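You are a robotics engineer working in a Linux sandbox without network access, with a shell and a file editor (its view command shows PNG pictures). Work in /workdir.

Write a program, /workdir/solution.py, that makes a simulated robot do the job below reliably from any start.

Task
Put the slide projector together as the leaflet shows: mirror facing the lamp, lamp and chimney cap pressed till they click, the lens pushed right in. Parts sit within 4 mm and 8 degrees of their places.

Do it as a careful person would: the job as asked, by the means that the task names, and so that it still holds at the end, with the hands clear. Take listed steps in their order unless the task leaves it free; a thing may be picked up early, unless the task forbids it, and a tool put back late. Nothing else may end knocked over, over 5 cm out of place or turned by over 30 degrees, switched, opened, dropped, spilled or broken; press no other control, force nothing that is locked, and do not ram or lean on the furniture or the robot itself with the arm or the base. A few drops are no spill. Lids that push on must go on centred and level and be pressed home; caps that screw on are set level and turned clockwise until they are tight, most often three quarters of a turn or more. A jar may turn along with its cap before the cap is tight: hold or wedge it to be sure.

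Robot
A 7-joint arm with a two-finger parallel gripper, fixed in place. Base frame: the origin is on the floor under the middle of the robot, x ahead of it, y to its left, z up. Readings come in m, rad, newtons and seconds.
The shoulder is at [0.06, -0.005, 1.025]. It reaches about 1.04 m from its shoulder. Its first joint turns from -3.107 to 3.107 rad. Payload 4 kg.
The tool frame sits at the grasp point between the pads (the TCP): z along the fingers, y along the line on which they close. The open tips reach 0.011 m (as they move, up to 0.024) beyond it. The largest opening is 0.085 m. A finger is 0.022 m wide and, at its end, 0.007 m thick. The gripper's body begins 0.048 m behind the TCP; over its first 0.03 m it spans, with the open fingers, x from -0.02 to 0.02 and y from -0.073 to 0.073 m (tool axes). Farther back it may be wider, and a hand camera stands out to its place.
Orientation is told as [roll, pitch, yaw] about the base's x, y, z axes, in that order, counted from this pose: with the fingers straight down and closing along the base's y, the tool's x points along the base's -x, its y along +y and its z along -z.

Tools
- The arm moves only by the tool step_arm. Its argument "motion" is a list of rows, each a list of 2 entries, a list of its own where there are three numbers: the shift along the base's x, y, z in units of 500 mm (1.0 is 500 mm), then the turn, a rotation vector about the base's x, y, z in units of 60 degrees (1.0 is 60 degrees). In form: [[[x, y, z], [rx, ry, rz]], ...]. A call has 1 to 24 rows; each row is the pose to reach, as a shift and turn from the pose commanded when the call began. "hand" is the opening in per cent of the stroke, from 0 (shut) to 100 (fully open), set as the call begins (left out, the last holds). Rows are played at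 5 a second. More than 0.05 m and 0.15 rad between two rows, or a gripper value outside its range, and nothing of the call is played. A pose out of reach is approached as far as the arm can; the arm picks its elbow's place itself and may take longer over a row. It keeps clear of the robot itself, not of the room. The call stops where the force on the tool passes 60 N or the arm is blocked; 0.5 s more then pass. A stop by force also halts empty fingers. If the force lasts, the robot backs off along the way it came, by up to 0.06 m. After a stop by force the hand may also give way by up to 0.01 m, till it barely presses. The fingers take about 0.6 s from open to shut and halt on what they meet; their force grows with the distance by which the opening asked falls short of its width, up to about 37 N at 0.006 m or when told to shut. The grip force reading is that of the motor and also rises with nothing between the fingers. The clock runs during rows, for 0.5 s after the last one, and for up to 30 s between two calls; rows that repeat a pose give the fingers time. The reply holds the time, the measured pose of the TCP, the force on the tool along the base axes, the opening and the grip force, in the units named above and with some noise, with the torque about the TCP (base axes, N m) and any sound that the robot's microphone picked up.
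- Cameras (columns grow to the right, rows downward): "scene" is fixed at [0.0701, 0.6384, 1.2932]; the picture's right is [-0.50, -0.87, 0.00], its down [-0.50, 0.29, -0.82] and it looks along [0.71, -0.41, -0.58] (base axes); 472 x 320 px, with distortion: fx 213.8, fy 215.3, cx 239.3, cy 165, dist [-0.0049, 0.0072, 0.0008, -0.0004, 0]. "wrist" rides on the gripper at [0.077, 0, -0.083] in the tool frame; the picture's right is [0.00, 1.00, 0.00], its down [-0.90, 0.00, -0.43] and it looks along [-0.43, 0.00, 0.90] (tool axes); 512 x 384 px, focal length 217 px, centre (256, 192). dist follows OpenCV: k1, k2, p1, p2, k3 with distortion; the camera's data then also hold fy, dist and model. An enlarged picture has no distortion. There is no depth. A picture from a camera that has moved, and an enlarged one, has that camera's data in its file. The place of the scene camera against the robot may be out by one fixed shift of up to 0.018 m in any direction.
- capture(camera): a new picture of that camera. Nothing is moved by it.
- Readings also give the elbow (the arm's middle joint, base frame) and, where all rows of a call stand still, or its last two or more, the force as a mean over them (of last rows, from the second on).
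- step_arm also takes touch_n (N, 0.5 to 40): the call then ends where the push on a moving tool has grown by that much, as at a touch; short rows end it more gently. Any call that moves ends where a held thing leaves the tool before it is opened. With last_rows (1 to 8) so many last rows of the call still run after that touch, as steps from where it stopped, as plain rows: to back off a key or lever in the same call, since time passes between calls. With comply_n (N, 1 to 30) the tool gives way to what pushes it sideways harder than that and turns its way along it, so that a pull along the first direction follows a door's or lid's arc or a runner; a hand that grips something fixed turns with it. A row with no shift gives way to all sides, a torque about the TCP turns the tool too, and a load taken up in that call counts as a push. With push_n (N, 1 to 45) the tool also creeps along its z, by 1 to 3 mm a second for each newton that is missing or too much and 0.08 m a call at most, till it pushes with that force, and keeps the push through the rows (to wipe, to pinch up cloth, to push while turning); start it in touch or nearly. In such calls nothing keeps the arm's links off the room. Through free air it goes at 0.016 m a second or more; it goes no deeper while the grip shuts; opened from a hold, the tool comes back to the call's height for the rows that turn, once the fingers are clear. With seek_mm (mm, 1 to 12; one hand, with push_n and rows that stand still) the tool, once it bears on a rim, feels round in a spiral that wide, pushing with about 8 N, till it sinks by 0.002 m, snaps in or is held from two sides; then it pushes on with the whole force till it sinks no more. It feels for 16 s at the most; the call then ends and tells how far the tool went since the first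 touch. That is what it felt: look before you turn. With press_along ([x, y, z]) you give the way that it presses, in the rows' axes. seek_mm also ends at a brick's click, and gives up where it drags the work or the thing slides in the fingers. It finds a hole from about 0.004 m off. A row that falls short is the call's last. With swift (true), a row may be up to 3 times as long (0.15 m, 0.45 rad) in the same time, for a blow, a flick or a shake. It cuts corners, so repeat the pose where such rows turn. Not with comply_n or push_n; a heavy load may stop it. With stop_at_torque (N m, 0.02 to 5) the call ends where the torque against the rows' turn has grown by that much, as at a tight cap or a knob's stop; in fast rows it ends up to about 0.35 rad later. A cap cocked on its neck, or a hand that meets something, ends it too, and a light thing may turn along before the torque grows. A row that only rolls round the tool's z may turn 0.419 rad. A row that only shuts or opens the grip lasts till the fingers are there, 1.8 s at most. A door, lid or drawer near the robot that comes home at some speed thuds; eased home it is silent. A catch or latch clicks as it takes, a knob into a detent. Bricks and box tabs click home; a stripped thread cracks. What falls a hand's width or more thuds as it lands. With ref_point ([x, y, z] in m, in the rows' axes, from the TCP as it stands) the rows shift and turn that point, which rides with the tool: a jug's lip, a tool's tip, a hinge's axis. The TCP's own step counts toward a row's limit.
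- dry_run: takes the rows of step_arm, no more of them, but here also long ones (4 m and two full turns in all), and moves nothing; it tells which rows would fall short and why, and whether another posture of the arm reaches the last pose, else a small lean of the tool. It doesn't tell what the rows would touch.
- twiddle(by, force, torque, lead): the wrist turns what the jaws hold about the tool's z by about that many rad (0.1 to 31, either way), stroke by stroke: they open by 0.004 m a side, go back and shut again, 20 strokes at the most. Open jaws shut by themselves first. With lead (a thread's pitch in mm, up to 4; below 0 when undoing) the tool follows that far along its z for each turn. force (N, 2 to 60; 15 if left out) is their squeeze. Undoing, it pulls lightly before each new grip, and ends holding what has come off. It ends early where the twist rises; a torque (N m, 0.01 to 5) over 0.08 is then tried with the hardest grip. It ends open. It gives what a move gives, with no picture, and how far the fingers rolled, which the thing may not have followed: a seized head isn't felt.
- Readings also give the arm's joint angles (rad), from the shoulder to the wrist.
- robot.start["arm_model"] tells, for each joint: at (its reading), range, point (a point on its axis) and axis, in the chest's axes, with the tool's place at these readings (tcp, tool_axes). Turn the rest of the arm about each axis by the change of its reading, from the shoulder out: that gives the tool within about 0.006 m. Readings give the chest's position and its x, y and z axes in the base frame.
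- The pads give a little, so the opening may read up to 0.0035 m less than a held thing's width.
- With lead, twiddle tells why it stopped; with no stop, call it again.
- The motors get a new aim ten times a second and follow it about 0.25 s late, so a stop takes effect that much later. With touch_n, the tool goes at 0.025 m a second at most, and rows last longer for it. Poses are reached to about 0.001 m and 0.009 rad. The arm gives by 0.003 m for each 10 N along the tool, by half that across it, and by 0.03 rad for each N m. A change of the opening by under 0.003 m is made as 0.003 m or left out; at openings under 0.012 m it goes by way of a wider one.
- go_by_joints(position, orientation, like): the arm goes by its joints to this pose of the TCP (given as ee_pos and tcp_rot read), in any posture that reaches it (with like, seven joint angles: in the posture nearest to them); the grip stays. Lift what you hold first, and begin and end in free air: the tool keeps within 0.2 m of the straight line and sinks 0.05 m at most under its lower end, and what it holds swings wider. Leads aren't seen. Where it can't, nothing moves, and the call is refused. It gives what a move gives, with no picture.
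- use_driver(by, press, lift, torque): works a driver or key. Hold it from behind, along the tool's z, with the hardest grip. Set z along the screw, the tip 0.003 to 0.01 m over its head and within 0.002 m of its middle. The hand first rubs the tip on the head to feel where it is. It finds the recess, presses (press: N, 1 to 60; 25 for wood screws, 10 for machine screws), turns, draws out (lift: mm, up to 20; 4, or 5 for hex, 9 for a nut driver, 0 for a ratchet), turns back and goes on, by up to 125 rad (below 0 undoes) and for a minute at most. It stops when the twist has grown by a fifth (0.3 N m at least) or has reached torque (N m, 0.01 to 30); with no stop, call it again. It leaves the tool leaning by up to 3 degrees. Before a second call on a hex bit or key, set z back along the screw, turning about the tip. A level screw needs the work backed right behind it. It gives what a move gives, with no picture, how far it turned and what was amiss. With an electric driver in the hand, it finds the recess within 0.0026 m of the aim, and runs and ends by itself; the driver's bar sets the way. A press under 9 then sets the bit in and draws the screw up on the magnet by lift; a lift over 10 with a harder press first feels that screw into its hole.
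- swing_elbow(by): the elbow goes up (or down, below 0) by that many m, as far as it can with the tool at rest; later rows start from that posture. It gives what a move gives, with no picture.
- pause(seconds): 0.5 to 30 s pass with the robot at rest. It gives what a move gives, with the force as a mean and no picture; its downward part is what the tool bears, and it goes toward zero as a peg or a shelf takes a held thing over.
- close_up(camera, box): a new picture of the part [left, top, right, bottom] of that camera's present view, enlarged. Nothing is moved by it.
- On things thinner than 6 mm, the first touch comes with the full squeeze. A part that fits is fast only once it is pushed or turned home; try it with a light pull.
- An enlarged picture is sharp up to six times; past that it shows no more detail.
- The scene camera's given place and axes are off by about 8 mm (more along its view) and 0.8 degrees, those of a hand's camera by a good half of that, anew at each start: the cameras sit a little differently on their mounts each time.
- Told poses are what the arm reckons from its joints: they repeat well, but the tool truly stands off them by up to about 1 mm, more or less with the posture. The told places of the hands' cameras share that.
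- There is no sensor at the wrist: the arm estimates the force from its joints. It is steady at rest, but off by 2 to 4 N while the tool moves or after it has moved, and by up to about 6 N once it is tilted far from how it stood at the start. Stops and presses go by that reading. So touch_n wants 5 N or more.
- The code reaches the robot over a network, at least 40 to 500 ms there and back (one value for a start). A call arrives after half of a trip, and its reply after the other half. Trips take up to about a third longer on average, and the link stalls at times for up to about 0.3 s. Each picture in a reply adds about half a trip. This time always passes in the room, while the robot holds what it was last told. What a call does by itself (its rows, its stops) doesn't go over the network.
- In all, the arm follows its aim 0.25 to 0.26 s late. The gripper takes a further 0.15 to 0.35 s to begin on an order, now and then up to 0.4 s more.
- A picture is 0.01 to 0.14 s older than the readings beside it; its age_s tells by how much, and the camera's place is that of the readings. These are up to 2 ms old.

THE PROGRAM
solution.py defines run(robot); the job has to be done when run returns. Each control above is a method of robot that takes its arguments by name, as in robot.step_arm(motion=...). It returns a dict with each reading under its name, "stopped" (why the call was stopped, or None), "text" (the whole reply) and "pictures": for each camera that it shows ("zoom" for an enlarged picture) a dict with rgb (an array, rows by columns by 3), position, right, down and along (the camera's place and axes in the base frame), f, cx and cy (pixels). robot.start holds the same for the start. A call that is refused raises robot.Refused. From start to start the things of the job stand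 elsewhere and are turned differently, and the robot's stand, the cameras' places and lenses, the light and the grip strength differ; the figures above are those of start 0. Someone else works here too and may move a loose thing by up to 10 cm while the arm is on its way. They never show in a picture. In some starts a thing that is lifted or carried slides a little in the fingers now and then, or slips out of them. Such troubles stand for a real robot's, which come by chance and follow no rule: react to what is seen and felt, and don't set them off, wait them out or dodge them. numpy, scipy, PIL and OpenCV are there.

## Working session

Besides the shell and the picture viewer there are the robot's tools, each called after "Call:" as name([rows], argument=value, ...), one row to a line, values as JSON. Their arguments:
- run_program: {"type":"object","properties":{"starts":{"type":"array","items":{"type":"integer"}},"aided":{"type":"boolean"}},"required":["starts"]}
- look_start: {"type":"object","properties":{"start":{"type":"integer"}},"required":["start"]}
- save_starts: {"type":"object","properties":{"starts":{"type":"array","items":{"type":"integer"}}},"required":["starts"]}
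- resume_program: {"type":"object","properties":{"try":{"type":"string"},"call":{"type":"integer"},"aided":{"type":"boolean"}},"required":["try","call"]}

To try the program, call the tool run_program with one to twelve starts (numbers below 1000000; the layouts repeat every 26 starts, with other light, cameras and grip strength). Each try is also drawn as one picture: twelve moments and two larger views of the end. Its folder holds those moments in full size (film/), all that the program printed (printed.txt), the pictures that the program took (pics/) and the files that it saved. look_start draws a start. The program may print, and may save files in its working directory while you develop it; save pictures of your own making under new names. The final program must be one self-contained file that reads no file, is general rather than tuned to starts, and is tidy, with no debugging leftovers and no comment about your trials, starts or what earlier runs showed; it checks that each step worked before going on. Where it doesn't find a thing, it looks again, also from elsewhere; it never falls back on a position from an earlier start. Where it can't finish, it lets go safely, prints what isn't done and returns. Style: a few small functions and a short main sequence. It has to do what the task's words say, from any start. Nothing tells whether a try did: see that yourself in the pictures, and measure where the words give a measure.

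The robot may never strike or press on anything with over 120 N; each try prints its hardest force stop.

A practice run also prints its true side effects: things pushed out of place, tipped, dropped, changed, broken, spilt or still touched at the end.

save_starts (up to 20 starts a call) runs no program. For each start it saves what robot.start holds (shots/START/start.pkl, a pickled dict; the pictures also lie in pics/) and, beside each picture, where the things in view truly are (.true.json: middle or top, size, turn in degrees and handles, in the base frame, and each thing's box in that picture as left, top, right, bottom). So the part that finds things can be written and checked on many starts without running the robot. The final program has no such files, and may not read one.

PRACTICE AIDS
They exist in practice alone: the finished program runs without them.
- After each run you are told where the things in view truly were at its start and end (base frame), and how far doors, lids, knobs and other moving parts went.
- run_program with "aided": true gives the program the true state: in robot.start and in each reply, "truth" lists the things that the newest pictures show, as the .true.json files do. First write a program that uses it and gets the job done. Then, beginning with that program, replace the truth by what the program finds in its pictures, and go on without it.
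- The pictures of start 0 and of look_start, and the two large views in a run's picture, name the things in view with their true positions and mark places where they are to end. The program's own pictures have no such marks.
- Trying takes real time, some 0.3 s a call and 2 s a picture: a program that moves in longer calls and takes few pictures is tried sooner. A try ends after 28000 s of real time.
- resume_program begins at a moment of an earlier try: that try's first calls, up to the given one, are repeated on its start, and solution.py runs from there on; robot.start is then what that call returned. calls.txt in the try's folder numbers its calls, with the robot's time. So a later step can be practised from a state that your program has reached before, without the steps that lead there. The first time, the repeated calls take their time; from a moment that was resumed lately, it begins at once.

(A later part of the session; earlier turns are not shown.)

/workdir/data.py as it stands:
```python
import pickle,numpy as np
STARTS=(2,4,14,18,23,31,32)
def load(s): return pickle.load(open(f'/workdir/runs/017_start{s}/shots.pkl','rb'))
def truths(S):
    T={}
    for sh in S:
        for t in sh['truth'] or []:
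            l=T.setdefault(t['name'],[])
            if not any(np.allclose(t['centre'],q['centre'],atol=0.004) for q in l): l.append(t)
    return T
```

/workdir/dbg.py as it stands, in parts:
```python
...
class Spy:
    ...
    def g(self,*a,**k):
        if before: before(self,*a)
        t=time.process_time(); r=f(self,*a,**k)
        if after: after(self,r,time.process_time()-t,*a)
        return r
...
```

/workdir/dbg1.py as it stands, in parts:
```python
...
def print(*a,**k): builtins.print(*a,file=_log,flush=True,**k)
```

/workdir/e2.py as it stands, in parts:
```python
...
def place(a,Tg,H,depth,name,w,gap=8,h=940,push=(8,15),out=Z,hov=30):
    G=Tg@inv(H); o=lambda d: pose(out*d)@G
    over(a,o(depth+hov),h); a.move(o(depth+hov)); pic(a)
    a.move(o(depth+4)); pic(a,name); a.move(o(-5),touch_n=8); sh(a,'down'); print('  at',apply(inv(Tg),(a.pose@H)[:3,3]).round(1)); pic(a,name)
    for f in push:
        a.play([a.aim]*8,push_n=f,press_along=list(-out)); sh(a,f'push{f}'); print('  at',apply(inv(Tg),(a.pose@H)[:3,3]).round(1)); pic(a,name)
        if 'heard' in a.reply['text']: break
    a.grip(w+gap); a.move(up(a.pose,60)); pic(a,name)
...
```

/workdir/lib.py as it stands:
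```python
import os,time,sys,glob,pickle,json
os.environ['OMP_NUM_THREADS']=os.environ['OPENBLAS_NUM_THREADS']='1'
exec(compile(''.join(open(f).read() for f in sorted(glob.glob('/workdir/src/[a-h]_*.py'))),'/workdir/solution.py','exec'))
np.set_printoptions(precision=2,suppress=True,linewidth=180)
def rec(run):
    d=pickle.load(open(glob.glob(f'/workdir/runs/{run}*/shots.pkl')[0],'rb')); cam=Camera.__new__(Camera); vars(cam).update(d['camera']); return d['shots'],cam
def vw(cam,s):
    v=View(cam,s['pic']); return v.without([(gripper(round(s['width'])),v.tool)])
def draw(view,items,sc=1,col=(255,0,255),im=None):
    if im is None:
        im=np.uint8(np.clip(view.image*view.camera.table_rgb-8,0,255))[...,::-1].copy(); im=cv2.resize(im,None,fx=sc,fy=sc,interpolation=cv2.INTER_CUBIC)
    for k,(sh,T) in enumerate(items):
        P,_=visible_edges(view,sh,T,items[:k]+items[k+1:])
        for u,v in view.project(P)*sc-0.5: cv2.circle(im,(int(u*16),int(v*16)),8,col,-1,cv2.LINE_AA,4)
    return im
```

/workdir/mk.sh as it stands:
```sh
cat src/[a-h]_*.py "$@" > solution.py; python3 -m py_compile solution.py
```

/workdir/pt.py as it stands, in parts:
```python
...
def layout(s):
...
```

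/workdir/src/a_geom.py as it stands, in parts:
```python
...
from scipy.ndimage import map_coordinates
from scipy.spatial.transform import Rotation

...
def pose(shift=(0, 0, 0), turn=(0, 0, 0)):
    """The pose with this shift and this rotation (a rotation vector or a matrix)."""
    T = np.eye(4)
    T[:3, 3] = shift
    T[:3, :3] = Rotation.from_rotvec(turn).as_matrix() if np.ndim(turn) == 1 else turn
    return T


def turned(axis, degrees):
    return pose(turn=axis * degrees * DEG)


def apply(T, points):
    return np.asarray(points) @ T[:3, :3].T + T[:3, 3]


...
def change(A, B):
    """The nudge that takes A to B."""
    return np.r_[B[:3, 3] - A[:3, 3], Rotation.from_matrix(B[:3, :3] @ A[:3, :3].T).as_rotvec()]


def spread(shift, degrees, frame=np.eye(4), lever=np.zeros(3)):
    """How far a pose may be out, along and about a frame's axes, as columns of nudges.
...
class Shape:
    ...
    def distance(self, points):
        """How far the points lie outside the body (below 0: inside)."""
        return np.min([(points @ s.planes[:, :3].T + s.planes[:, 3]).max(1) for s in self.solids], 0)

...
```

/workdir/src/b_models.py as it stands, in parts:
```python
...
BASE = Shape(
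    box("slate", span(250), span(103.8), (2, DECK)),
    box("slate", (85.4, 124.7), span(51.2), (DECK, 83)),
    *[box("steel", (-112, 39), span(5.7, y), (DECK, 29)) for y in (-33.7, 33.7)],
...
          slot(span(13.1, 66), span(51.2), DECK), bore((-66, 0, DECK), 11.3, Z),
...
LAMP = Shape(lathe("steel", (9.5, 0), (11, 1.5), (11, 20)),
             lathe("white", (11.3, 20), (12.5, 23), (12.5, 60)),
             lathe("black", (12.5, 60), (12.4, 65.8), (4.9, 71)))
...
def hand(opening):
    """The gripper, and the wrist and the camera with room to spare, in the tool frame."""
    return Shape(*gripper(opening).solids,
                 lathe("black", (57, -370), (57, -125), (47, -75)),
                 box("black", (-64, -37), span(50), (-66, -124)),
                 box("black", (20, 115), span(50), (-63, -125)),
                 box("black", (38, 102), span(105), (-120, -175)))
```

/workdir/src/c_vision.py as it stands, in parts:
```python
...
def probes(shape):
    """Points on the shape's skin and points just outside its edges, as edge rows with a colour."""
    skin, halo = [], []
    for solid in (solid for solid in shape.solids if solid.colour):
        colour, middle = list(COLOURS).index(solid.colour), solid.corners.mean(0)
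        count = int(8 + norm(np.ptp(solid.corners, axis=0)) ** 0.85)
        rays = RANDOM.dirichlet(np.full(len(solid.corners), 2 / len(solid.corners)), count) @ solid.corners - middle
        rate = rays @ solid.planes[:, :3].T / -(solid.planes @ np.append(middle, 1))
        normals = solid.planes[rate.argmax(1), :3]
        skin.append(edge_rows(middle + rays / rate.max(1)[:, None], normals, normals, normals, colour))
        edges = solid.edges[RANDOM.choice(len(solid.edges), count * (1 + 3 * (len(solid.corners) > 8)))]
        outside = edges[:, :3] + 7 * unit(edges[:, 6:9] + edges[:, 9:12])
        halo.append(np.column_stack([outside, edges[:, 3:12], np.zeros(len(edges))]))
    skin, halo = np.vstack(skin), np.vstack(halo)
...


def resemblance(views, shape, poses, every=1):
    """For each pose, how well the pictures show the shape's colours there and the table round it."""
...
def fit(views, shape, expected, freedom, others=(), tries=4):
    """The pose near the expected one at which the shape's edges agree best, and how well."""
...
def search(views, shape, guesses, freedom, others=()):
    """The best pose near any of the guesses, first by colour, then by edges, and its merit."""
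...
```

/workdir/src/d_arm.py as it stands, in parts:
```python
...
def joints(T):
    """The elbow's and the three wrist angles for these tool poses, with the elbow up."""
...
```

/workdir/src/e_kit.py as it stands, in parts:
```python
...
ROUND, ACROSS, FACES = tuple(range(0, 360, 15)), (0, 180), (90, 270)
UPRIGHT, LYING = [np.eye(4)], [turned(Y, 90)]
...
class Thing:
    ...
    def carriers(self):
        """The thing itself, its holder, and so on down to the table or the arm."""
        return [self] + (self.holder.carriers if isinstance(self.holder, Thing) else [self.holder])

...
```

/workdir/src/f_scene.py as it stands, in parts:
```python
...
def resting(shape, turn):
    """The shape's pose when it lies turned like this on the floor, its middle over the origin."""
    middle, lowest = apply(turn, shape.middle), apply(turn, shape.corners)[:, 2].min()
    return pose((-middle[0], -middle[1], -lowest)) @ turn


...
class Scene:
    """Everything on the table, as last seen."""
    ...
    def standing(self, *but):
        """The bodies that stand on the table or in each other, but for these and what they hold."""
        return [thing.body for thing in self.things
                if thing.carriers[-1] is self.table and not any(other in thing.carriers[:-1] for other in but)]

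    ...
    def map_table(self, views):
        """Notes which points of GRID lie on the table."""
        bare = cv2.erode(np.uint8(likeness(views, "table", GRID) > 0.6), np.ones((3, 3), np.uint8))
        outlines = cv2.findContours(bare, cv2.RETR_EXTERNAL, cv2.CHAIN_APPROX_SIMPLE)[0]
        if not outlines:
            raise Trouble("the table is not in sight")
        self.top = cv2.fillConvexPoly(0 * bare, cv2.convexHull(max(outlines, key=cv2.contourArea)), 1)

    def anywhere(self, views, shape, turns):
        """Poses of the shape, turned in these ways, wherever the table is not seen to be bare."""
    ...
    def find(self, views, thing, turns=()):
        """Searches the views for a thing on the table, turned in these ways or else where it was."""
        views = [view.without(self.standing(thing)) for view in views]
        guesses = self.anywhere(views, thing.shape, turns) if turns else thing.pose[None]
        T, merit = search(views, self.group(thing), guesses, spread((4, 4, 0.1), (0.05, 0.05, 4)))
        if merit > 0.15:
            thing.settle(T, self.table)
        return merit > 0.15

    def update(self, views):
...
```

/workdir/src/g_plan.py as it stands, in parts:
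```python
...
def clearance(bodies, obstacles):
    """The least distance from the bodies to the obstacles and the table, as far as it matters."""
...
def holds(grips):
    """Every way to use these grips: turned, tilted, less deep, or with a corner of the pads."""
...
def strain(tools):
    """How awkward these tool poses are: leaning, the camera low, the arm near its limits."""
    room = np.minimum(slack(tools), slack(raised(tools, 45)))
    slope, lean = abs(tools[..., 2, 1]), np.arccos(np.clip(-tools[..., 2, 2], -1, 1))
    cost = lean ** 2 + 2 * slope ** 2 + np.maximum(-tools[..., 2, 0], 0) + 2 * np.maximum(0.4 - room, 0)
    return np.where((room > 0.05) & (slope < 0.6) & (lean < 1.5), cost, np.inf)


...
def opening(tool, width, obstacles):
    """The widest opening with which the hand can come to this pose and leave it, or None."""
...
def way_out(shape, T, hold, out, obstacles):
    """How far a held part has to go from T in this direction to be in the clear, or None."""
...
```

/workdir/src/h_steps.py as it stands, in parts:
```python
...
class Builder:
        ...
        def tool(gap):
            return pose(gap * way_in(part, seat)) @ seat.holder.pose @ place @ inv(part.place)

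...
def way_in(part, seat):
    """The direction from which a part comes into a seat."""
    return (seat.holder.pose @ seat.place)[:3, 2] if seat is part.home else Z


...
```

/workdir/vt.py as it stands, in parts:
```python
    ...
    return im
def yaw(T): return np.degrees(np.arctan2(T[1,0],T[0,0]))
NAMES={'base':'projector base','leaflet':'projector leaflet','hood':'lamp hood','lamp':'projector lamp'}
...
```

View /workdir/m1.png

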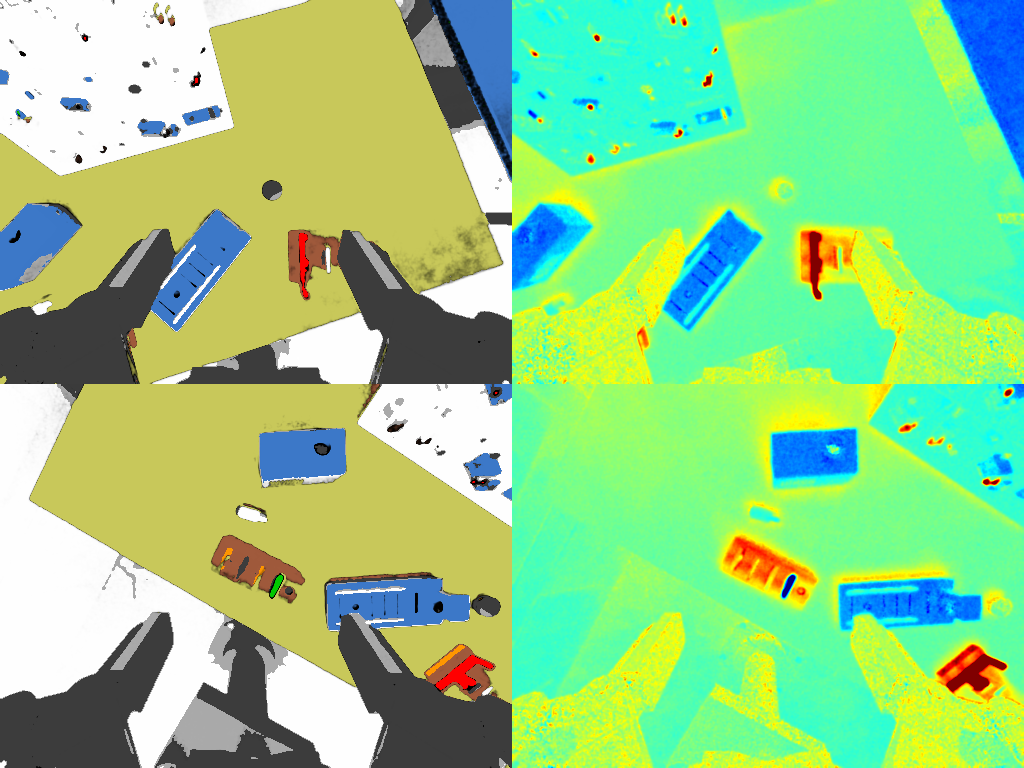

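```bash
cd /workdir; python3 - <<'E'
p='/workdir/src/c_vision.py'; s=open(p).read()
s=s.replace('''        count = int(8 + norm(np.ptp(solid.corners, axis=0)) ** 0.85)
''','''        size = np.ptp(solid.corners, axis=0)
        count = int(np.sqrt(size @ np.roll(size, 1)))
''')
s=s.replace('''    skin, halo = np.vstack(skin), np.vstack(halo)
    return skin[shape.distance(skin[:, :3] + skin[:, 6:9]) > 0], halo[shape.distance(halo[:, :3]) > 4]
''','''    skin, halo, hull = np.vstack(skin), np.vstack(halo), ConvexHull(shape.corners).equations
    outside = (halo[:, :3] @ hull[:, :3].T + hull[:, 3]).max(1) > 5
    return skin[shape.distance(skin[:, :3] + skin[:, 6:9]) > 0], halo[outside]
''')
open(p,'w').write(s)
p='/workdir/src/a_geom.py'; s=open(p).read()
s=s.replace("from scipy.spatial.transform","from scipy.spatial import ConvexHull\nfrom scipy.spatial.transform")
open(p,'w').write(s)
p='/workdir/src/f_scene.py'; s=open(p).read()
s=s.replace("apply(turn, shape.corners)[:, 2].min()\n    return pose((-middle","apply(turn, shape.corners)[:, 2].min(initial=0)\n    return pose((-middle")
s=s.replace("        return merit > 0.15\n","        return merit > 0.15\n")
open(p,'w').write(s)
E
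cat > t1.py <<'E'
from lib import *
S,cam=rec('018'); print(change(cam.told,cam.mount)); V=[vw(cam,s) for s in S[:4]]; sc=Scene(); sc.map_table(V)
T0=pose((570,-29,740))@turned(Z,-56); fr=spread((4,4,.1),(.05,.05,4))
print(resemblance(V,BASE,T0[None]),fit(V,BASE,T0,fr)[1])
for v in [[v] for v in V]+[V]:
    t=time.time(); T,m=search(v,BASE,sc.anywhere(v,BASE,UPRIGHT),fr); print('   ',change(T0,T),m,resemblance(v,BASE,T[None]),time.time()-t)
E
python3 t1.py; sed -i 's/t0=time.time(); m=sc.find(V,th,LYING if th.name==.lamp. else UPRIGHT)/t0=time.time(); sc.find(V,th,LYING if th.name=="lamp" else UPRIGHT); m=M[-1]/; s/^def yaw(T)/M=[]; _s=search\ndef search(*a): r=_s(*a); M.append(r[1]); return r\ndef yaw(T)/' vt.py
(python3 vt.py 2 4 14 18 > o1.txt 2>&1 &  python3 vt.py 23 32 31 > o2.txt 2>&1; wait); cat o1.txt o2.txt | grep -v "cal\|pads" | sort -k1,2 | cut -c1-60 | paste - -
```

```text
[-5.88  0.3   6.15  0.    0.   -0.  ]
[0.47] 0.3662749441456125
    [ 1.96 -1.79 -0.06  0.   -0.    0.  ] 0.3498330614502385 [0.4] 0.7403364181518555
    [135.24 406.56  -0.06   0.     0.    -0.04] 0.11135884464419495 [0.48] 0.62972092628479
    [ 413.5  -192.49   -0.08    0.     -0.      0.33] 0.11926628855685958 [0.31] 0.7085182666778564
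    [-2.67 -0.59  0.07 -0.    0.    0.  ] 0.32824858734950774 [0.51] 0.6923511028289795
    [-4.21  7.44 -0.08 -0.    0.    0.  ] 0.2255741116158536 [0.54] 1.4010577201843262
   base             0.34 [ 4.52 -0.41] 0.8 1.1	   base             0.41 [-4.07 -0.17] -0.4 1.1
   base             0.43 [-3.5  -1.03] 0.1 1.1	   base             0.43 [3.5  2.07] -0.5 1.2
   base             0.47 [ 1.1  -1.17] -0.3 1.1	   base             0.47 [5.   1.02] 0.6 1.1
   base             0.48 [-1.1  -1.78] -0.4 1.1	   chimney cap      0.27 [-1.31  0.1 ] -158.6 1.2
   chimney cap      0.31 [0.86 0.55] 120.3 1.8	   chimney cap      0.35 [ 0.26 -1.5 ] -17.6 1.5
   chimney cap      0.35 [ 0.34 -1.3 ] -70.2 1.6	   chimney cap      0.35 [ 0.42 -1.49] -38.3 1.6
   chimney cap      0.38 [ 1.1  -0.13] -144.6 1.7	   chimney cap      0.44 [-0.53 -0.14] -153.7 1.4
   hood             0.22 [31.3  79.26] 56.1 0.6	   hood             0.28 [14.82 -1.86] 0.2 0.7
   hood             0.37 [-0.4   1.38] 179.9 0.9	   hood             0.41 [1.61 0.99] -179.6 0.7
   hood             0.42 [1.82 3.2 ] -0.2 0.8	   hood             0.45 [-1.26 -1.2 ] -0.2 0.6
   hood             0.5 [ 0.91 -1.72] -0.1 0.7	   lamp             0.21 [ 8.93 16.29] 104.1 2.3
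   lamp             0.28 [ 0.17 -0.99] -15.3 1.6	   lamp             0.31 [0.94 0.23] -88.3 2.2
   lamp             0.37 [ 1.21 -1.98] 115.6 2.1	   lamp             0.41 [-0.29  0.74] 97.9 2.6
   lamp             0.41 [0.71 0.24] 10.3 2.4	   lamp             0.45 [-0.39 -0.29] 96.8 1.8
   leaflet          nan 0.6	   leaflet          nan 0.6
   leaflet          nan 0.6	   leaflet          nan 0.6
   leaflet          nan 0.6	   leaflet          nan 0.6
   leaflet          nan 0.6	   leaflet          nan 0.7
   leaflet          nan 0.7	   leaflet          nan 0.7
   leaflet          nan 0.7	   leaflet          nan 0.7
   leaflet          nan 0.7	   leaflet          nan 0.8
   optics block     0.43 [-0.97 -0.68] -0.0 0.9	   optics block     0.44 [ 1.18 -0.2 ] -0.3 1.0
   optics block     0.46 [0.04 0.78] 0.1 1.1	   optics block     0.46 [0.22 1.03] 0.1 1.0
   optics block     0.53 [1.71 1.35] 0.2 1.1	   optics block     0.54 [ 1.76 -1.1 ] 0.1 1.0
   optics block     0.55 [-0.41  0.16] -0.2 1.0	   slide block      0.31 [-0.02  0.44] 0.6 1.4
   slide block      0.37 [0.52 1.25] 0.3 1.6	   slide block      0.43 [ 0.31 -0.6 ] 0.5 1.3
   slide block      0.44 [ 1.65 -0.  ] 0.1 1.6	   slide block      0.44 [-0.59 -0.41] 0.1 1.5
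   slide block      0.45 [-0.43 -1.31] -0.2 1.4	   slide block      0.48 [-0.61 -0.21] -0.3 1.3
<string>:131: RuntimeWarning: invalid value encountered in d	<string>:131: RuntimeWarning: invalid value encountered in d
```

```bash
cd /workdir; sed -i 's/\.max(1) > 5$/.max(1) > 4/' src/c_vision.py; python3 t1.py
(python3 vt.py 2 4 14 18 > o1.txt 2>&1 &  python3 vt.py 23 32 31 > o2.txt 2>&1; wait); cat o1.txt o2.txt | grep -v "cal\|pads" | sort -k1,2 | cut -c1-60 | paste - -
```

```text
[-5.88  0.3   6.15  0.    0.   -0.  ]
[0.46] 0.3662749441456125
    [ 1.73 -1.35 -0.09  0.   -0.    0.  ] 0.3717108444894011 [0.44] 0.811272382736206
    [ 1.6   1.61  0.09  0.   -0.    0.  ] 0.32349322095438376 [0.37] 0.7554545402526855
    [147.1  364.8    0.09  -0.     0.     0.  ] 0.0789950784831985 [0.31] 0.822040319442749
    [-3.43  0.74  0.06 -0.   -0.    0.  ] 0.24889581547873518 [0.31] 0.7942233085632324
    [ 0.42  0.72 -0.03  0.   -0.    0.  ] 0.2517521364350453 [0.46] 1.6514735221862793
   base             0.31 [ 3.81 -0.04] 0.7 1.4	   base             0.39 [-3.99 -0.07] -0.4 1.0
   base             0.41 [3.5  2.07] -0.5 1.4	   base             0.44 [-3.92 -1.07] 0.0 1.2
   base             0.46 [4.99 0.99] 0.5 1.4	   base             0.47 [ 1.1  -1.17] -0.3 1.5
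   base             0.48 [-1.11 -1.79] -0.4 1.3	   chimney cap      0.27 [-1.26  0.12] 103.6 1.2
   chimney cap      0.31 [0.86 0.55] 120.3 1.8	   chimney cap      0.33 [ 0.27 -1.55] 141.8 1.4
   chimney cap      0.35 [ 0.34 -1.29] -70.2 1.5	   chimney cap      0.35 [ 0.42 -1.49] -38.3 1.4
   chimney cap      0.36 [ 1.09 -0.11] -82.4 1.4	   chimney cap      0.43 [-0.56 -0.1 ] -151.8 1.3
   hood             0.41 [-1.54 -0.63] -0.6 0.7	   hood             0.44 [ 1.93 -1.67] 0.2 0.8
   hood             0.46 [-0.38  1.26] -0.1 1.0	   hood             0.46 [-1.4  -0.98] -0.2 0.7
   hood             0.49 [ 0.76 -1.72] -0.1 0.8	   hood             0.52 [1.58 0.62] 0.3 0.8
   hood             0.52 [1.88 2.14] -0.2 0.8	   lamp             0.28 [ 0.22 -0.85] 70.1 1.7
   lamp             0.29 [ 1.11 -1.24] 157.7 2.2	   lamp             0.31 [0.94 0.23] -88.3 2.1
   lamp             0.36 [ 1.19 -1.9 ] 107.0 2.0	   lamp             0.39 [-0.17  0.79] -56.8 2.7
   lamp             0.41 [0.82 0.55] -60.7 2.1	   lamp             0.43 [-0.38 -0.29] 96.8 2.0
   leaflet          0.22 [-130.55  -87.5 ] -89.0 1.2	   leaflet          0.3 [-20.69   1.93] 89.4 1.1
   leaflet          0.35 [-22.22 110.18] 89.7 1.1	   leaflet          0.39 [-32.46  -5.75] 89.3 1.1
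   leaflet          0.48 [-151.81  -50.71] -90.0 1.1	   leaflet          0.48 [-22.19  47.23] 89.8 1.1
   leaflet          0.5 [-33.52   4.97] 89.9 1.0	   leaflet          0.52 [-24.4   -0.05] 89.9 1.2
   leaflet          0.57 [-18.37   4.21] 90.4 1.1	   leaflet          0.58 [-24.88   2.18] 90.0 1.1
   leaflet          0.6 [-26.45  -0.15] 89.8 1.2	   leaflet          0.6 [-27.78   0.19] 89.8 1.1
   leaflet          0.61 [-26.54  -4.65] 89.6 1.1	   leaflet          0.62 [-23.4    3.87] 90.3 1.1
   optics block     0.36 [ 1.26 -0.26] -0.2 1.1	   optics block     0.42 [-0.98 -0.73] -0.0 1.0
   optics block     0.42 [0.04 0.88] 0.1 1.2	   optics block     0.43 [ 1.83 -1.11] 0.1 1.1
   optics block     0.44 [0.14 0.98] 0.1 1.1	   optics block     0.48 [1.74 1.3 ] 0.2 1.1
   optics block     0.55 [-0.42  0.18] -0.3 1.1	   slide block      0.3 [0.15 0.51] 0.7 1.3
   slide block      0.36 [0.52 1.25] 0.3 1.7	   slide block      0.4 [ 0.3  -0.42] 0.5 1.4
   slide block      0.42 [-0.44 -1.27] -0.2 1.4	   slide block      0.42 [-0.59 -0.46] 0.1 1.4
   slide block      0.43 [ 1.65 -0.01] 0.1 1.5	   slide block      0.47 [-0.53 -0.28] -0.3 1.3
```

```bash
cd /workdir; sh mk.sh dbg.py; cat > t2.py <<'E'
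from pt import *
def why(s,k,idx=None):
    sc=layout(s); part=sc.parts[k]
    for p in sc.parts[:k]: p.holder,p.place=p.home[:2]
    ob=sc.standing(part); G=part.home.holder.pose@part.home.place
    for h in holds(part.grips):
        A=part.pose@h.tool
        if h.cost==0 and -A[2,2]>0.9 and abs(A[2,1])<0.1:
            print(s,part.name,h.tool[:3,2],'strain',strain(A).round(2),strain(G@h.tool).round(2),np.array(joints(G@h.tool)),[ (opening(T@h.tool,h.width,ob+[(part.shape,T)]),way_out(part.shape,T,h,o,ob)) for T,o in((part.pose,Z),(G,way_in(part,part.home)))])
            if idx: print([ (t.name,round(clearance([(hand(round(h.width)+4),G@h.tool)],[t.body]),1)) for t in sc.things if t is not part and t.carriers[-2] is sc.base])
why(12,7,1); why(1,7); why(17,10); why(1,10)
E
python3 t2.py | cut -c1-330 | sed 's/np.float64//g'
```

```text
12 slide carrier [ 0.    0.26 -0.97] strain 0.98 0.54 [ 1.75  0.38  0.59 -1.91] [(26, 31), (None, 91)]
[('base', (3.5)), ('lamp', (51.4)), ('mirror', (51.4)), ('rear condenser', (51.4)), ('front condenser', (15.1)), ('heat filter', (23.2)), ('hood', (-0.3)), ('chimney cap', (33.2))]
12 slide carrier [ 0.  0. -1.] strain 0.68 0.0 [ 1.53  0.    0.86 -2.35] [(26, 31), (None, 91)]
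[('base', (2.4)), ('lamp', (54.0)), ('mirror', (54.0)), ('rear condenser', (54.0)), ('front condenser', (13.7)), ('heat filter', (23.1)), ('hood', (-1.3)), ('chimney cap', (33.2))]
12 slide carrier [-0.   -0.26 -0.97] strain inf 0.07 [ 1.27 -0.18  1.19 -2.53] [(26, None), (None, 91)]
[('base', (-1.6)), ('lamp', (51.4)), ('mirror', (51.4)), ('rear condenser', (51.4)), ('front condenser', (8.4)), ('heat filter', (23.1)), ('hood', (-4.7)), ('chimney cap', (33.2))]
12 slide carrier [-0.   -0.26 -0.97] strain 0.33 0.33 [ 1.27 -0.18  1.19  0.61] [(26, 31), (None, 91)]
[('base', (-1.6)), ('lamp', (51.4)), ('mirror', (51.4)), ('rear condenser', (51.4)), ('front condenser', (8.4)), ('heat filter', (23.1)), ('hood', (-4.7)), ('chimney cap', (33.2))]
12 slide carrier [ 0.  0. -1.] strain 0.0 0.0 [1.53 0.   0.86 0.8 ] [(26, 31), (None, 91)]
[('base', (2.4)), ('lamp', (54.0)), ('mirror', (54.0)), ('rear condenser', (54.0)), ('front condenser', (13.7)), ('heat filter', (23.1)), ('hood', (-1.3)), ('chimney cap', (33.2))]
12 slide carrier [ 0.    0.26 -0.97] strain 0.72 0.28 [1.75 0.38 0.59 1.23] [(26, 31), (None, 91)]
[('base', (3.5)), ('lamp', (51.4)), ('mirror', (51.4)), ('rear condenser', (51.4)), ('front condenser', (15.1)), ('heat filter', (23.2)), ('hood', (-0.3)), ('chimney cap', (33.2))]
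1 slide carrier [ 0.    0.26 -0.97] strain 0.69 inf [ 0.28  0.25  1.63 -1.21] [(26, 31), (None, None)]
1 slide carrier [ 0.  0. -1.] strain 0.08 0.39 [ 0.59  0.    1.38 -1.33] [(26, 31), (None, 91)]
1 slide carrier [-0.   -0.26 -0.97] strain 0.37 0.13 [ 0.73 -0.27  1.26 -1.53] [(26, 31), (None, 91)]
1 slide carrier [-0.   -0.26 -0.97] strain 0.33 0.38 [ 0.73 -0.27  1.26  1.61] [(26, 31), (None, 91)]
1 slide carrier [ 0.  0. -1.] strain 0.0 0.39 [0.59 0.   1.38 1.81] [(26, 31), (None, 91)]
1 slide carrier [ 0.    0.26 -0.97] strain 0.44 inf [0.28 0.25 1.63 1.93] [(26, 31), (None, None)]
17 lens [0.97 0.   0.26] strain 0.46 0.7 [ 0.87 -0.1   0.94  2.77] [(53.5, 25), (None, 55)]
17 lens [ 1.  0. -0.] strain 0.0 inf [0.   0.   1.69 2.86] [(53.5, 25), (53.5, None)]
17 lens [ 0.97  0.   -0.26] strain 0.07 inf [0.   0.07 1.92 2.87] [(53.5, 25), (None, None)]
17 lens [ 0.97 -0.   -0.26] strain 0.33 inf [ 0.    0.07  1.92 -0.27] [(53.5, 25), (None, None)]
17 lens [ 1. -0. -0.] strain 0.0 inf [ 0.   -0.    1.69 -0.28] [(53.5, 25), (53.5, None)]
17 lens [ 0.97 -0.    0.26] strain 0.21 0.07 [ 0.87 -0.1   0.94 -0.37] [(53.5, 25), (None, None)]
1 lens [0.97 0.   0.26] strain 0.33 0.99 [ 0.77  0.06  0.99 -2.92] [(53.5, 25), (None, None)]
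1 lens [ 1.  0. -0.] strain 0.0 inf [ 0.    0.    1.69 -2.97] [(53.5, 25), (53.5, None)]
1 lens [ 0.97  0.   -0.26] strain 0.72 inf [ 0.   -0.04  1.92 -2.98] [(53.5, 25), (None, None)]
1 lens [ 0.97 -0.   -0.26] strain 0.98 inf [ 0.   -0.04  1.92  0.16] [(53.5, 25), (None, None)]
1 lens [ 1. -0. -0.] strain 0.0 inf [ 0.   -0.    1.69  0.17] [(53.5, 25), (53.5, None)]
1 lens [ 0.97 -0.    0.26] strain 0.07 0.07 [0.77 0.06 0.99 0.22] [(53.5, 25), (None, None)]
```

```bash
cd /workdir; cat > t2.py <<'E'
from pt import *
for s in (13,5,7):
    sc=layout(s); part=sc.parts[0]; ob=sc.standing(part); G=[part.home.holder.pose@part.home.place@turned(Z,t) for t in ROUND]
    for h in holds(part.grips):
        A=part.pose@h.tool
        if h.cost<0.3 and -A[2,2]>0.7 and abs(A[2,1])<0.1 and h.tool[2,2]<-0.1:
            st=strain(np.array(G)@h.tool)
            print(s,h.tool[:3,2],h.cost,'strain',strain(A).round(2),np.array(joints(A)),(opening(A,h.width,ob+[part.body]),way_out(part.shape,part.pose,h,Z,ob)),np.isfinite(st).sum(),sum(bool(opening(g@h.tool,h.width,ob+[(LAMP,g)])) for g,c in zip(G,st) if c<9))
E
python3 t2.py | cut -c1-330 | sed 's/np.float64//g'
```

```text
13 [ 0.97  0.   -0.26] 0.0 strain 0.71 [0.65 0.06 1.51 2.92] (39, 25) 10 0
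13 [ 0.97  0.   -0.26] 0.2 strain 0.71 [0.64 0.06 1.52 2.92] (39, 25) 10 0
13 [ 0.87  0.   -0.5 ] 0.0 strain inf [0.   0.12 2.1  2.9 ] (None, None) 12 0
13 [ 0.87  0.   -0.5 ] 0.2 strain inf [0.   0.12 2.1  2.9 ] (None, None) 12 0
13 [ 0.71  0.   -0.71] 0.0 strain inf [0.   0.18 2.29 2.89] (None, None) 14 11
13 [ 0.71  0.   -0.71] 0.2 strain inf [0.   0.18 2.29 2.89] (None, None) 14 11
13 [ 0.71 -0.   -0.71] 0.0 strain inf [ 0.    0.18  2.29 -0.25] (None, None) 14 14
13 [ 0.71 -0.   -0.71] 0.2 strain inf [ 0.    0.18  2.29 -0.25] (None, None) 14 14
13 [ 0.87 -0.   -0.5 ] 0.0 strain inf [ 0.    0.12  2.1  -0.24] (None, None) 9 6
13 [ 0.87 -0.   -0.5 ] 0.2 strain inf [ 0.    0.12  2.1  -0.24] (None, None) 9 6
13 [ 0.97 -0.   -0.26] 0.0 strain 0.5 [ 0.65  0.06  1.51 -0.22] (None, 31) 6 1
13 [ 0.97 -0.   -0.26] 0.2 strain 0.52 [ 0.64  0.06  1.52 -0.22] (None, 25) 6 1
5 [ 0.97  0.   -0.26] 0.0 strain 0.25 [ 1.63 -0.41  0.61 -1.43] (39, 25) 9 0
5 [ 0.97  0.   -0.26] 0.2 strain 0.24 [ 1.63 -0.41  0.61 -1.42] (39, 25) 9 0
5 [ 0.87  0.   -0.5 ] 0.0 strain 0.47 [ 1.75 -0.99  0.6  -2.09] (None, 43) 11 0
5 [ 0.87  0.   -0.5 ] 0.2 strain 0.46 [ 1.75 -0.98  0.61 -2.09] (None, 43) 11 0
5 [ 0.71  0.   -0.71] 0.0 strain 0.62 [ 1.81 -1.36  0.79 -2.58] (None, 73) 14 14
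5 [ 0.71  0.   -0.71] 0.2 strain 0.62 [ 1.81 -1.35  0.79 -2.58] (None, 67) 14 14
5 [ 0.71 -0.   -0.71] 0.0 strain 1.32 [ 1.81 -1.36  0.79  0.56] (None, 109) 14 14
5 [ 0.71 -0.   -0.71] 0.2 strain 1.32 [ 1.81 -1.35  0.79  0.57] (None, 103) 14 14
5 [ 0.87 -0.   -0.5 ] 0.0 strain 0.97 [ 1.75 -0.99  0.6   1.05] (None, 73) 9 9
5 [ 0.87 -0.   -0.5 ] 0.2 strain 0.96 [ 1.75 -0.98  0.61  1.06] (None, 67) 9 9
5 [ 0.97 -0.   -0.26] 0.0 strain 0.51 [ 1.63 -0.41  0.61  1.72] (None, 31) 5 2
5 [ 0.97 -0.   -0.26] 0.2 strain 0.5 [ 1.63 -0.41  0.61  1.72] (None, 31) 5 2
7 [ 0.97  0.   -0.26] 0.0 strain inf [0.13 0.26 1.59 1.69] (None, None) 10 0
7 [ 0.97  0.   -0.26] 0.2 strain inf [0.11 0.26 1.6  1.69] (39, None) 10 0
7 [ 0.87  0.   -0.5 ] 0.0 strain inf [0.   0.51 1.69 1.76] (None, None) 11 0
7 [ 0.87  0.   -0.5 ] 0.2 strain inf [0.   0.51 1.7  1.76] (None, None) 11 0
7 [ 0.71  0.   -0.71] 0.0 strain inf [0.   0.75 1.75 1.83] (None, None) 15 11
7 [ 0.71  0.   -0.71] 0.2 strain inf [0.   0.75 1.75 1.83] (None, None) 14 11
7 [ 0.71 -0.   -0.71] 0.0 strain inf [ 0.    0.75  1.75 -1.31] (None, None) 14 14
7 [ 0.71 -0.   -0.71] 0.2 strain inf [ 0.    0.75  1.75 -1.31] (None, None) 13 13
7 [ 0.87 -0.   -0.5 ] 0.0 strain inf [ 0.    0.51  1.69 -1.38] (None, None) 9 6
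7 [ 0.87 -0.   -0.5 ] 0.2 strain inf [ 0.    0.51  1.7  -1.38] (None, None) 9 6
7 [ 0.97 -0.   -0.26] 0.0 strain inf [ 0.13  0.26  1.59 -1.45] (None, None) 6 3
7 [ 0.97 -0.   -0.26] 0.2 strain inf [ 0.11  0.26  1.6  -1.45] (None, None) 6 3
```

```bash
cd /workdir; cat mk.sh; cat src/a_geom.py src/b_models.py
```

```text
cat src/[a-h]_*.py "$@" > solution.py; python3 -m py_compile solution.py
"""Assembles the slide projector, guided by the wrist camera.

Lengths are in mm, angles in rad, and poses are 4 x 4 matrices in the robot's base frame.
"""
from collections import namedtuple
from copy import copy
from dataclasses import dataclass
from functools import lru_cache
from itertools import product
from types import SimpleNamespace

import cv2
import numpy as np
from numpy.linalg import inv, norm
from scipy.ndimage import map_coordinates
from scipy.spatial import ConvexHull
from scipy.spatial.transform import Rotation

X, Y, Z = np.eye(3)
DEG = np.pi / 180
RANDOM = np.random.default_rng(0)


class Trouble(Exception):
    """A step did not go as it should."""


# ---------------------------------------------------------------- geometry

def pose(shift=(0, 0, 0), turn=(0, 0, 0)):
    """The pose with this shift and this rotation (a rotation vector or a matrix)."""
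    T = np.eye(4)
    T[:3, 3] = shift
    T[:3, :3] = Rotation.from_rotvec(turn).as_matrix() if np.ndim(turn) == 1 else turn
    return T


def turned(axis, degrees):
    return pose(turn=axis * degrees * DEG)


def apply(T, points):
    return np.asarray(points) @ T[:3, :3].T + T[:3, 3]


def apply_all(poses, points):
    return np.asarray(points) @ poses[:, :3, :3].transpose(0, 2, 1) + poses[:, None, :3, 3]


def nudge(T, change):
    """T, shifted by change[:3] and turned about its own origin by change[3:]."""
    return pose(T[:3, 3] + change[:3], Rotation.from_rotvec(change[3:]).as_matrix() @ T[:3, :3])


def change(A, B):
    """The nudge that takes A to B."""
    return np.r_[B[:3, 3] - A[:3, 3], Rotation.from_matrix(B[:3, :3] @ A[:3, :3].T).as_rotvec()]


def spread(shift, degrees, frame=np.eye(4), lever=np.zeros(3)):
    """How far a pose may be out, along and about a frame's axes, as columns of nudges.

    The lever leads from the point about which it turns to its origin.
    """
    sizes, R = np.r_[np.broadcast_to(shift, 3), np.broadcast_to(degrees, 3) * DEG], frame[:3, :3]
    return np.block([[R, np.cross(R.T, lever).T], [0 * R, R]]) * sizes


def scatter(T, freedom, count):
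    """T and so many poses round it."""
    nudges = np.vstack([np.zeros(6), RANDOM.normal(size=(count, 6)) @ freedom.T])
    poses = np.repeat(T[None], count + 1, 0)
    poses[:, :3, 3] += nudges[:, :3]
    poses[:, :3, :3] = Rotation.from_rotvec(nudges[:, 3:]).as_matrix() @ T[:3, :3]
    return poses


def unit(v):
    return v / np.maximum(norm(v, axis=-1, keepdims=True), 1e-9)


def span(size, middle=0):
    return middle - size / 2, middle + size / 2


# A convex solid. Each row of its edges holds a point, the edge's direction there, the normals
# of the two faces that meet in it, and its kind: a box's edge, a rim, or a round side's contour.
Solid = namedtuple("Solid", "colour corners planes edges")
EDGE, RIM, CONTOUR = range(3)


def edge_rows(points, along, normal_a, normal_b, kind):
    vectors = np.broadcast_arrays(points, along, normal_a, normal_b)
    return np.column_stack([*vectors, np.full(len(points), kind)])


def line(a, b, normal_a, normal_b, kind=RIM):
    a, b = np.array([a, b], float)
    length = norm(b - a)
    steps = np.linspace(0.8, length - 0.8, max(2, int(length / 2.5)))[:, None]
    return edge_rows(a + steps * unit(b - a), unit(b - a), normal_a, normal_b, kind)


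def circle(count, phase=0):
    angles = (np.arange(count) + phase) * 2 * np.pi / count
    return np.column_stack([np.cos(angles), np.sin(angles), np.zeros(count)])


def box(colour, *limits):
    limits, axes, edges = np.sort(np.array(limits, float)), np.eye(3), []
    for k, a, b in product(range(3), (0, 1), (0, 1)):
        i, j = (k + 1) % 3, (k + 2) % 3
        ends = limits[i, a] * axes[i] + limits[j, b] * axes[j] + np.outer(limits[k], axes[k])
        edges.append(line(*ends, (2 * a - 1) * axes[i], (2 * b - 1) * axes[j], EDGE))
    planes = np.column_stack([np.vstack([axes, -axes]), np.r_[-limits[:, 1], limits[:, 0]]])
    return Solid(colour, np.array(list(product(*limits))), planes, np.vstack(edges))


def lathe(colour, *profile, x=0):
    """The solid that a profile of (radius, z) sweeps round an upright axis at this x."""
    profile, out = np.array(profile, float), circle(48)
    slopes = unit(np.diff(profile, axis=0))
    normals = np.vstack([(0, -1), slopes[:, ::-1] * (1, -1), (0, 1)])

    def swept(v, ring=out):
        return v[0] * ring + v[1] * Z

    edges = [edge_rows(x * X + swept(p), np.cross(Z, out), swept(a), swept(b), RIM)
             for p, a, b in zip(profile, normals, normals[1:])]
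    planes = [(0, 0, -1, profile[0, 1]), (0, 0, 1, -profile[-1, 1])]
    for p, q, slope, normal in zip(profile, profile[1:], slopes, normals[1:]):
        sides = [swept(normal, circle(48, phase)) for phase in (-0.5, 0.5)]
        for point in np.linspace(p, q, 2 * max(1, int(norm(q - p) / 2)) + 1)[1::2]:
            edges.append(edge_rows(x * X + swept(point), swept(slope), *sides, CONTOUR))
        facing, touching = swept(normal, circle(12)), x * X + swept(p, 0.966 * circle(12))
        planes.extend(np.column_stack([facing, -np.sum(facing * touching, 1)]))
    corners = np.vstack([x * X + swept(p) for p in profile])
    return Solid(colour, corners, np.array(planes), np.vstack(edges))


def slot(x, y, z):
    """The rim of an oblong opening in a top face."""
    corners = [(x[0], y[0], z), (x[1], y[0], z), (x[1], y[1], z), (x[0], y[1], z)]
    return np.vstack([line(corners[i - 1], corners[i], Z, Z) for i in range(4)])


def bore(middle, radius, normal):
    """The rim of a round opening."""
    out = circle(48)[:, :2] @ [np.roll(normal, 1), np.cross(normal, np.roll(normal, 1))]
    return edge_rows(middle + radius * out, np.cross(normal, out), normal, normal, RIM)


def placed_edges(T, edges):
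    vectors = (edges[:, 3:12].reshape(-1, 3) @ T[:3, :3].T).reshape(-1, 9)
    return np.column_stack([apply(T, edges[:, :3]), vectors, edges[:, 12]])


def placed(T, solid):
    return Solid(solid.colour, apply(T, solid.corners), solid.planes @ inv(T), placed_edges(T, solid.edges))


class Shape:
    """A body made of convex solids, with the edges that a camera can see on it."""

    def __init__(self, *solids, rims=()):
        self.solids, self.rims = solids, list(rims)
        self.corners = np.vstack([solid.corners for solid in solids])
        self.low, self.high = self.corners.min(0), self.corners.max(0)
        self.middle = (self.low + self.high) / 2
        edges = np.vstack([solid.edges for solid in solids] + list(rims))
        points, a, b, kind = edges[:, :3], edges[:, 6:9], edges[:, 9:12], edges[:, 12]
        bare = np.min([self.distance(points + 0.2 * d) for d in (a + b, a - b, b - a)], 0) > 0
        self.edges = edges[bare | (kind != EDGE)]
        self.cloud = self.edges[np.unique(self.edges[:, :3] // 6, axis=0, return_index=True)[1], :3]

    def distance(self, points):
        """How far the points lie outside the body (below 0: inside)."""
        return np.min([(points @ s.planes[:, :3].T + s.planes[:, 3]).max(1) for s in self.solids], 0)

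    def hides(self, eye, points):
        """Which of the points the body hides from the eye."""
        hidden, sight = np.zeros(len(points), bool), self.middle - eye
        near = norm(np.cross(unit(points - eye), sight), axis=1) < norm(self.high - self.middle)
        for solid in self.solids if near.any() else ():
            rate = (points - eye) @ solid.planes[:, :3].T + 1e-9
            crossing = -(solid.planes @ np.append(eye, 1) + 0.1) / rate
            enters = np.where(rate < 0, crossing, 0).max(1, initial=0)
            hidden |= enters < np.where(rate > 0, crossing, 1).min(1, initial=1)
        return hidden


def joined(bodies):
    """One shape made of several bodies, each a shape and its pose."""
    return Shape(*[placed(T, solid) for shape, T in bodies for solid in shape.solids],
                 rims=[placed_edges(T, rim) for shape, T in bodies for rim in shape.rims])


# ---------------------------------------------------------------- the kit and the gripper

TABLE = 740.0
DECK = 23.2  # the top of the projector's base


def plate(colour, sides=(-1, 1)):
    """A frame with a round glass that shows on these sides."""
    return Shape(box(colour, span(7.7), span(49.3), (0, 70.3)),
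                 rims=[bore((side * 3.85, 0, 45.9), 20.1, side * X) for side in sides])


MIRROR, CONDENSER, FILTER = plate("black", [1]), plate("gold"), plate("green")
BASE = Shape(
    box("slate", span(250), span(103.8), (2, DECK)),
    box("slate", (85.4, 124.7), span(51.2), (DECK, 83)),
    *[box("steel", (-112, 39), span(5.7, y), (DECK, 29)) for y in (-33.7, 33.7)],
    rims=[*[slot(span(8.9, x), span(50.9), DECK) for x in (-100, -30, -2, 26)],
          slot(span(13.1, 66), span(51.2), DECK), bore((-66, 0, DECK), 11.3, Z),
          bore((85.4, 0, 53.3), 16.7, -X), bore((124.7, 0, 53.3), 16.9, X)])
HOOD = Shape(box("slate", span(158.3), span(79.7), (0, 69.3)),
             lathe("slate", (18.1, 69.3), (18.1, 89.4), x=-29.6),
             rims=[bore((-29.6, 0, 89.4), 15.5, Z), bore((79.2, 0, 29.8), 19.8, X)])
CARRIER = Shape(box("red", span(11.9), span(50, 31), (0, 16)),
                box("red", span(11.9), span(125.2), (16, 28.6)),
                *[box("red", span(11.9), y, (28.6, 57.4)) for y in ((-62.6, -50.1), span(24), (50.1, 62.6))])
LAMP = Shape(lathe("steel", (9.5, 0), (11, 1.5), (11, 20)),
             lathe("white", (11.3, 20), (12.5, 23), (12.5, 60)),
             lathe("black", (12.5, 60), (12.4, 65.8), (4.9, 71)))
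CAP = Shape(lathe("black", (14.5, 0), (14.5, 7.5)), lathe("black", (23.9, 7.5), (23.9, 18.4), (16, 23)))
LENS = Shape(lathe("steel", (14.2, 0), (16, 2), (16, 38.2)), lathe("black", (19.7, 38.2), (19.7, 57.3)))
SLIDE = Shape(box("white", span(3), span(49.6), (0, 49.5)))
OPTICS_BLOCK = Shape(box("wood", span(199.2), span(79.7), (0, 19.6)), rims=[bore((77.8, 0, 19.6), 11.4, Z)])
SLIDE_BLOCK = Shape(box("wood", span(199.9), span(110.1), (0, 19.4)))
LEAFLET = Shape(placed(turned(Y, 26.5), box("white", (0, 3), span(421), (0, 297))))

DOWN = pose(turn=np.diag([-1.0, 1.0, -1.0]))  # the tool with its fingers straight down
FULL_OPENING = 85.3


def tip_depth(opening):
    """How far the fingertips reach beyond the TCP."""
    return np.sqrt(57.5 ** 2 - (opening / 2 - 5.7) ** 2) - 33


def pad_marks():
    """The pale sides of the two open pads, by which the camera finds its place on the hand."""
    tip, half = tip_depth(FULL_OPENING), FULL_OPENING / 2
    sides = [box(None, (10.9, 11), (k * (half + 1.45), k * (half + 6.6)), (tip - 36.9, tip - 3)) for k in (-1, 1)]
    return Shape(*sides, rims=[line((-10.8, y, tip - 36), (-10.8, y, tip - 3), X, X) for y in (-half, half)])


@lru_cache(maxsize=None)
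def gripper(opening):
    """The fingers and the palm, in the tool frame."""
    tip, half = tip_depth(opening), opening / 2
    fingers = [(11, 0, 7, 0, 37.5), (11, 7, 13, 7, 38), (13.5, 2, 20, 38, 45), (13.5, 2, 33, 45, 60)]
    solids = [box("black", span(2 * x), (side * (half + y0), side * (half + y1)), (tip - z0, tip - z1))
              for x, y0, y1, z0, z1 in fingers for side in (-1, 1)]
    return Shape(*solids,
                 box("black", span(39), span(opening + 30), (tip - 41, -50)),
                 box("black", span(39), span(150), (-48, -90)))


@lru_cache(maxsize=None)
def hand(opening):
    """The gripper, and the wrist and the camera with room to spare, in the tool frame."""
    return Shape(*gripper(opening).solids,
                 lathe("black", (57, -370), (57, -125), (47, -75)),
                 box("black", (-64, -37), span(50), (-66, -124)),
                 box("black", (20, 115), span(50), (-63, -125)),
                 box("black", (38, 102), span(105), (-120, -175)))
```

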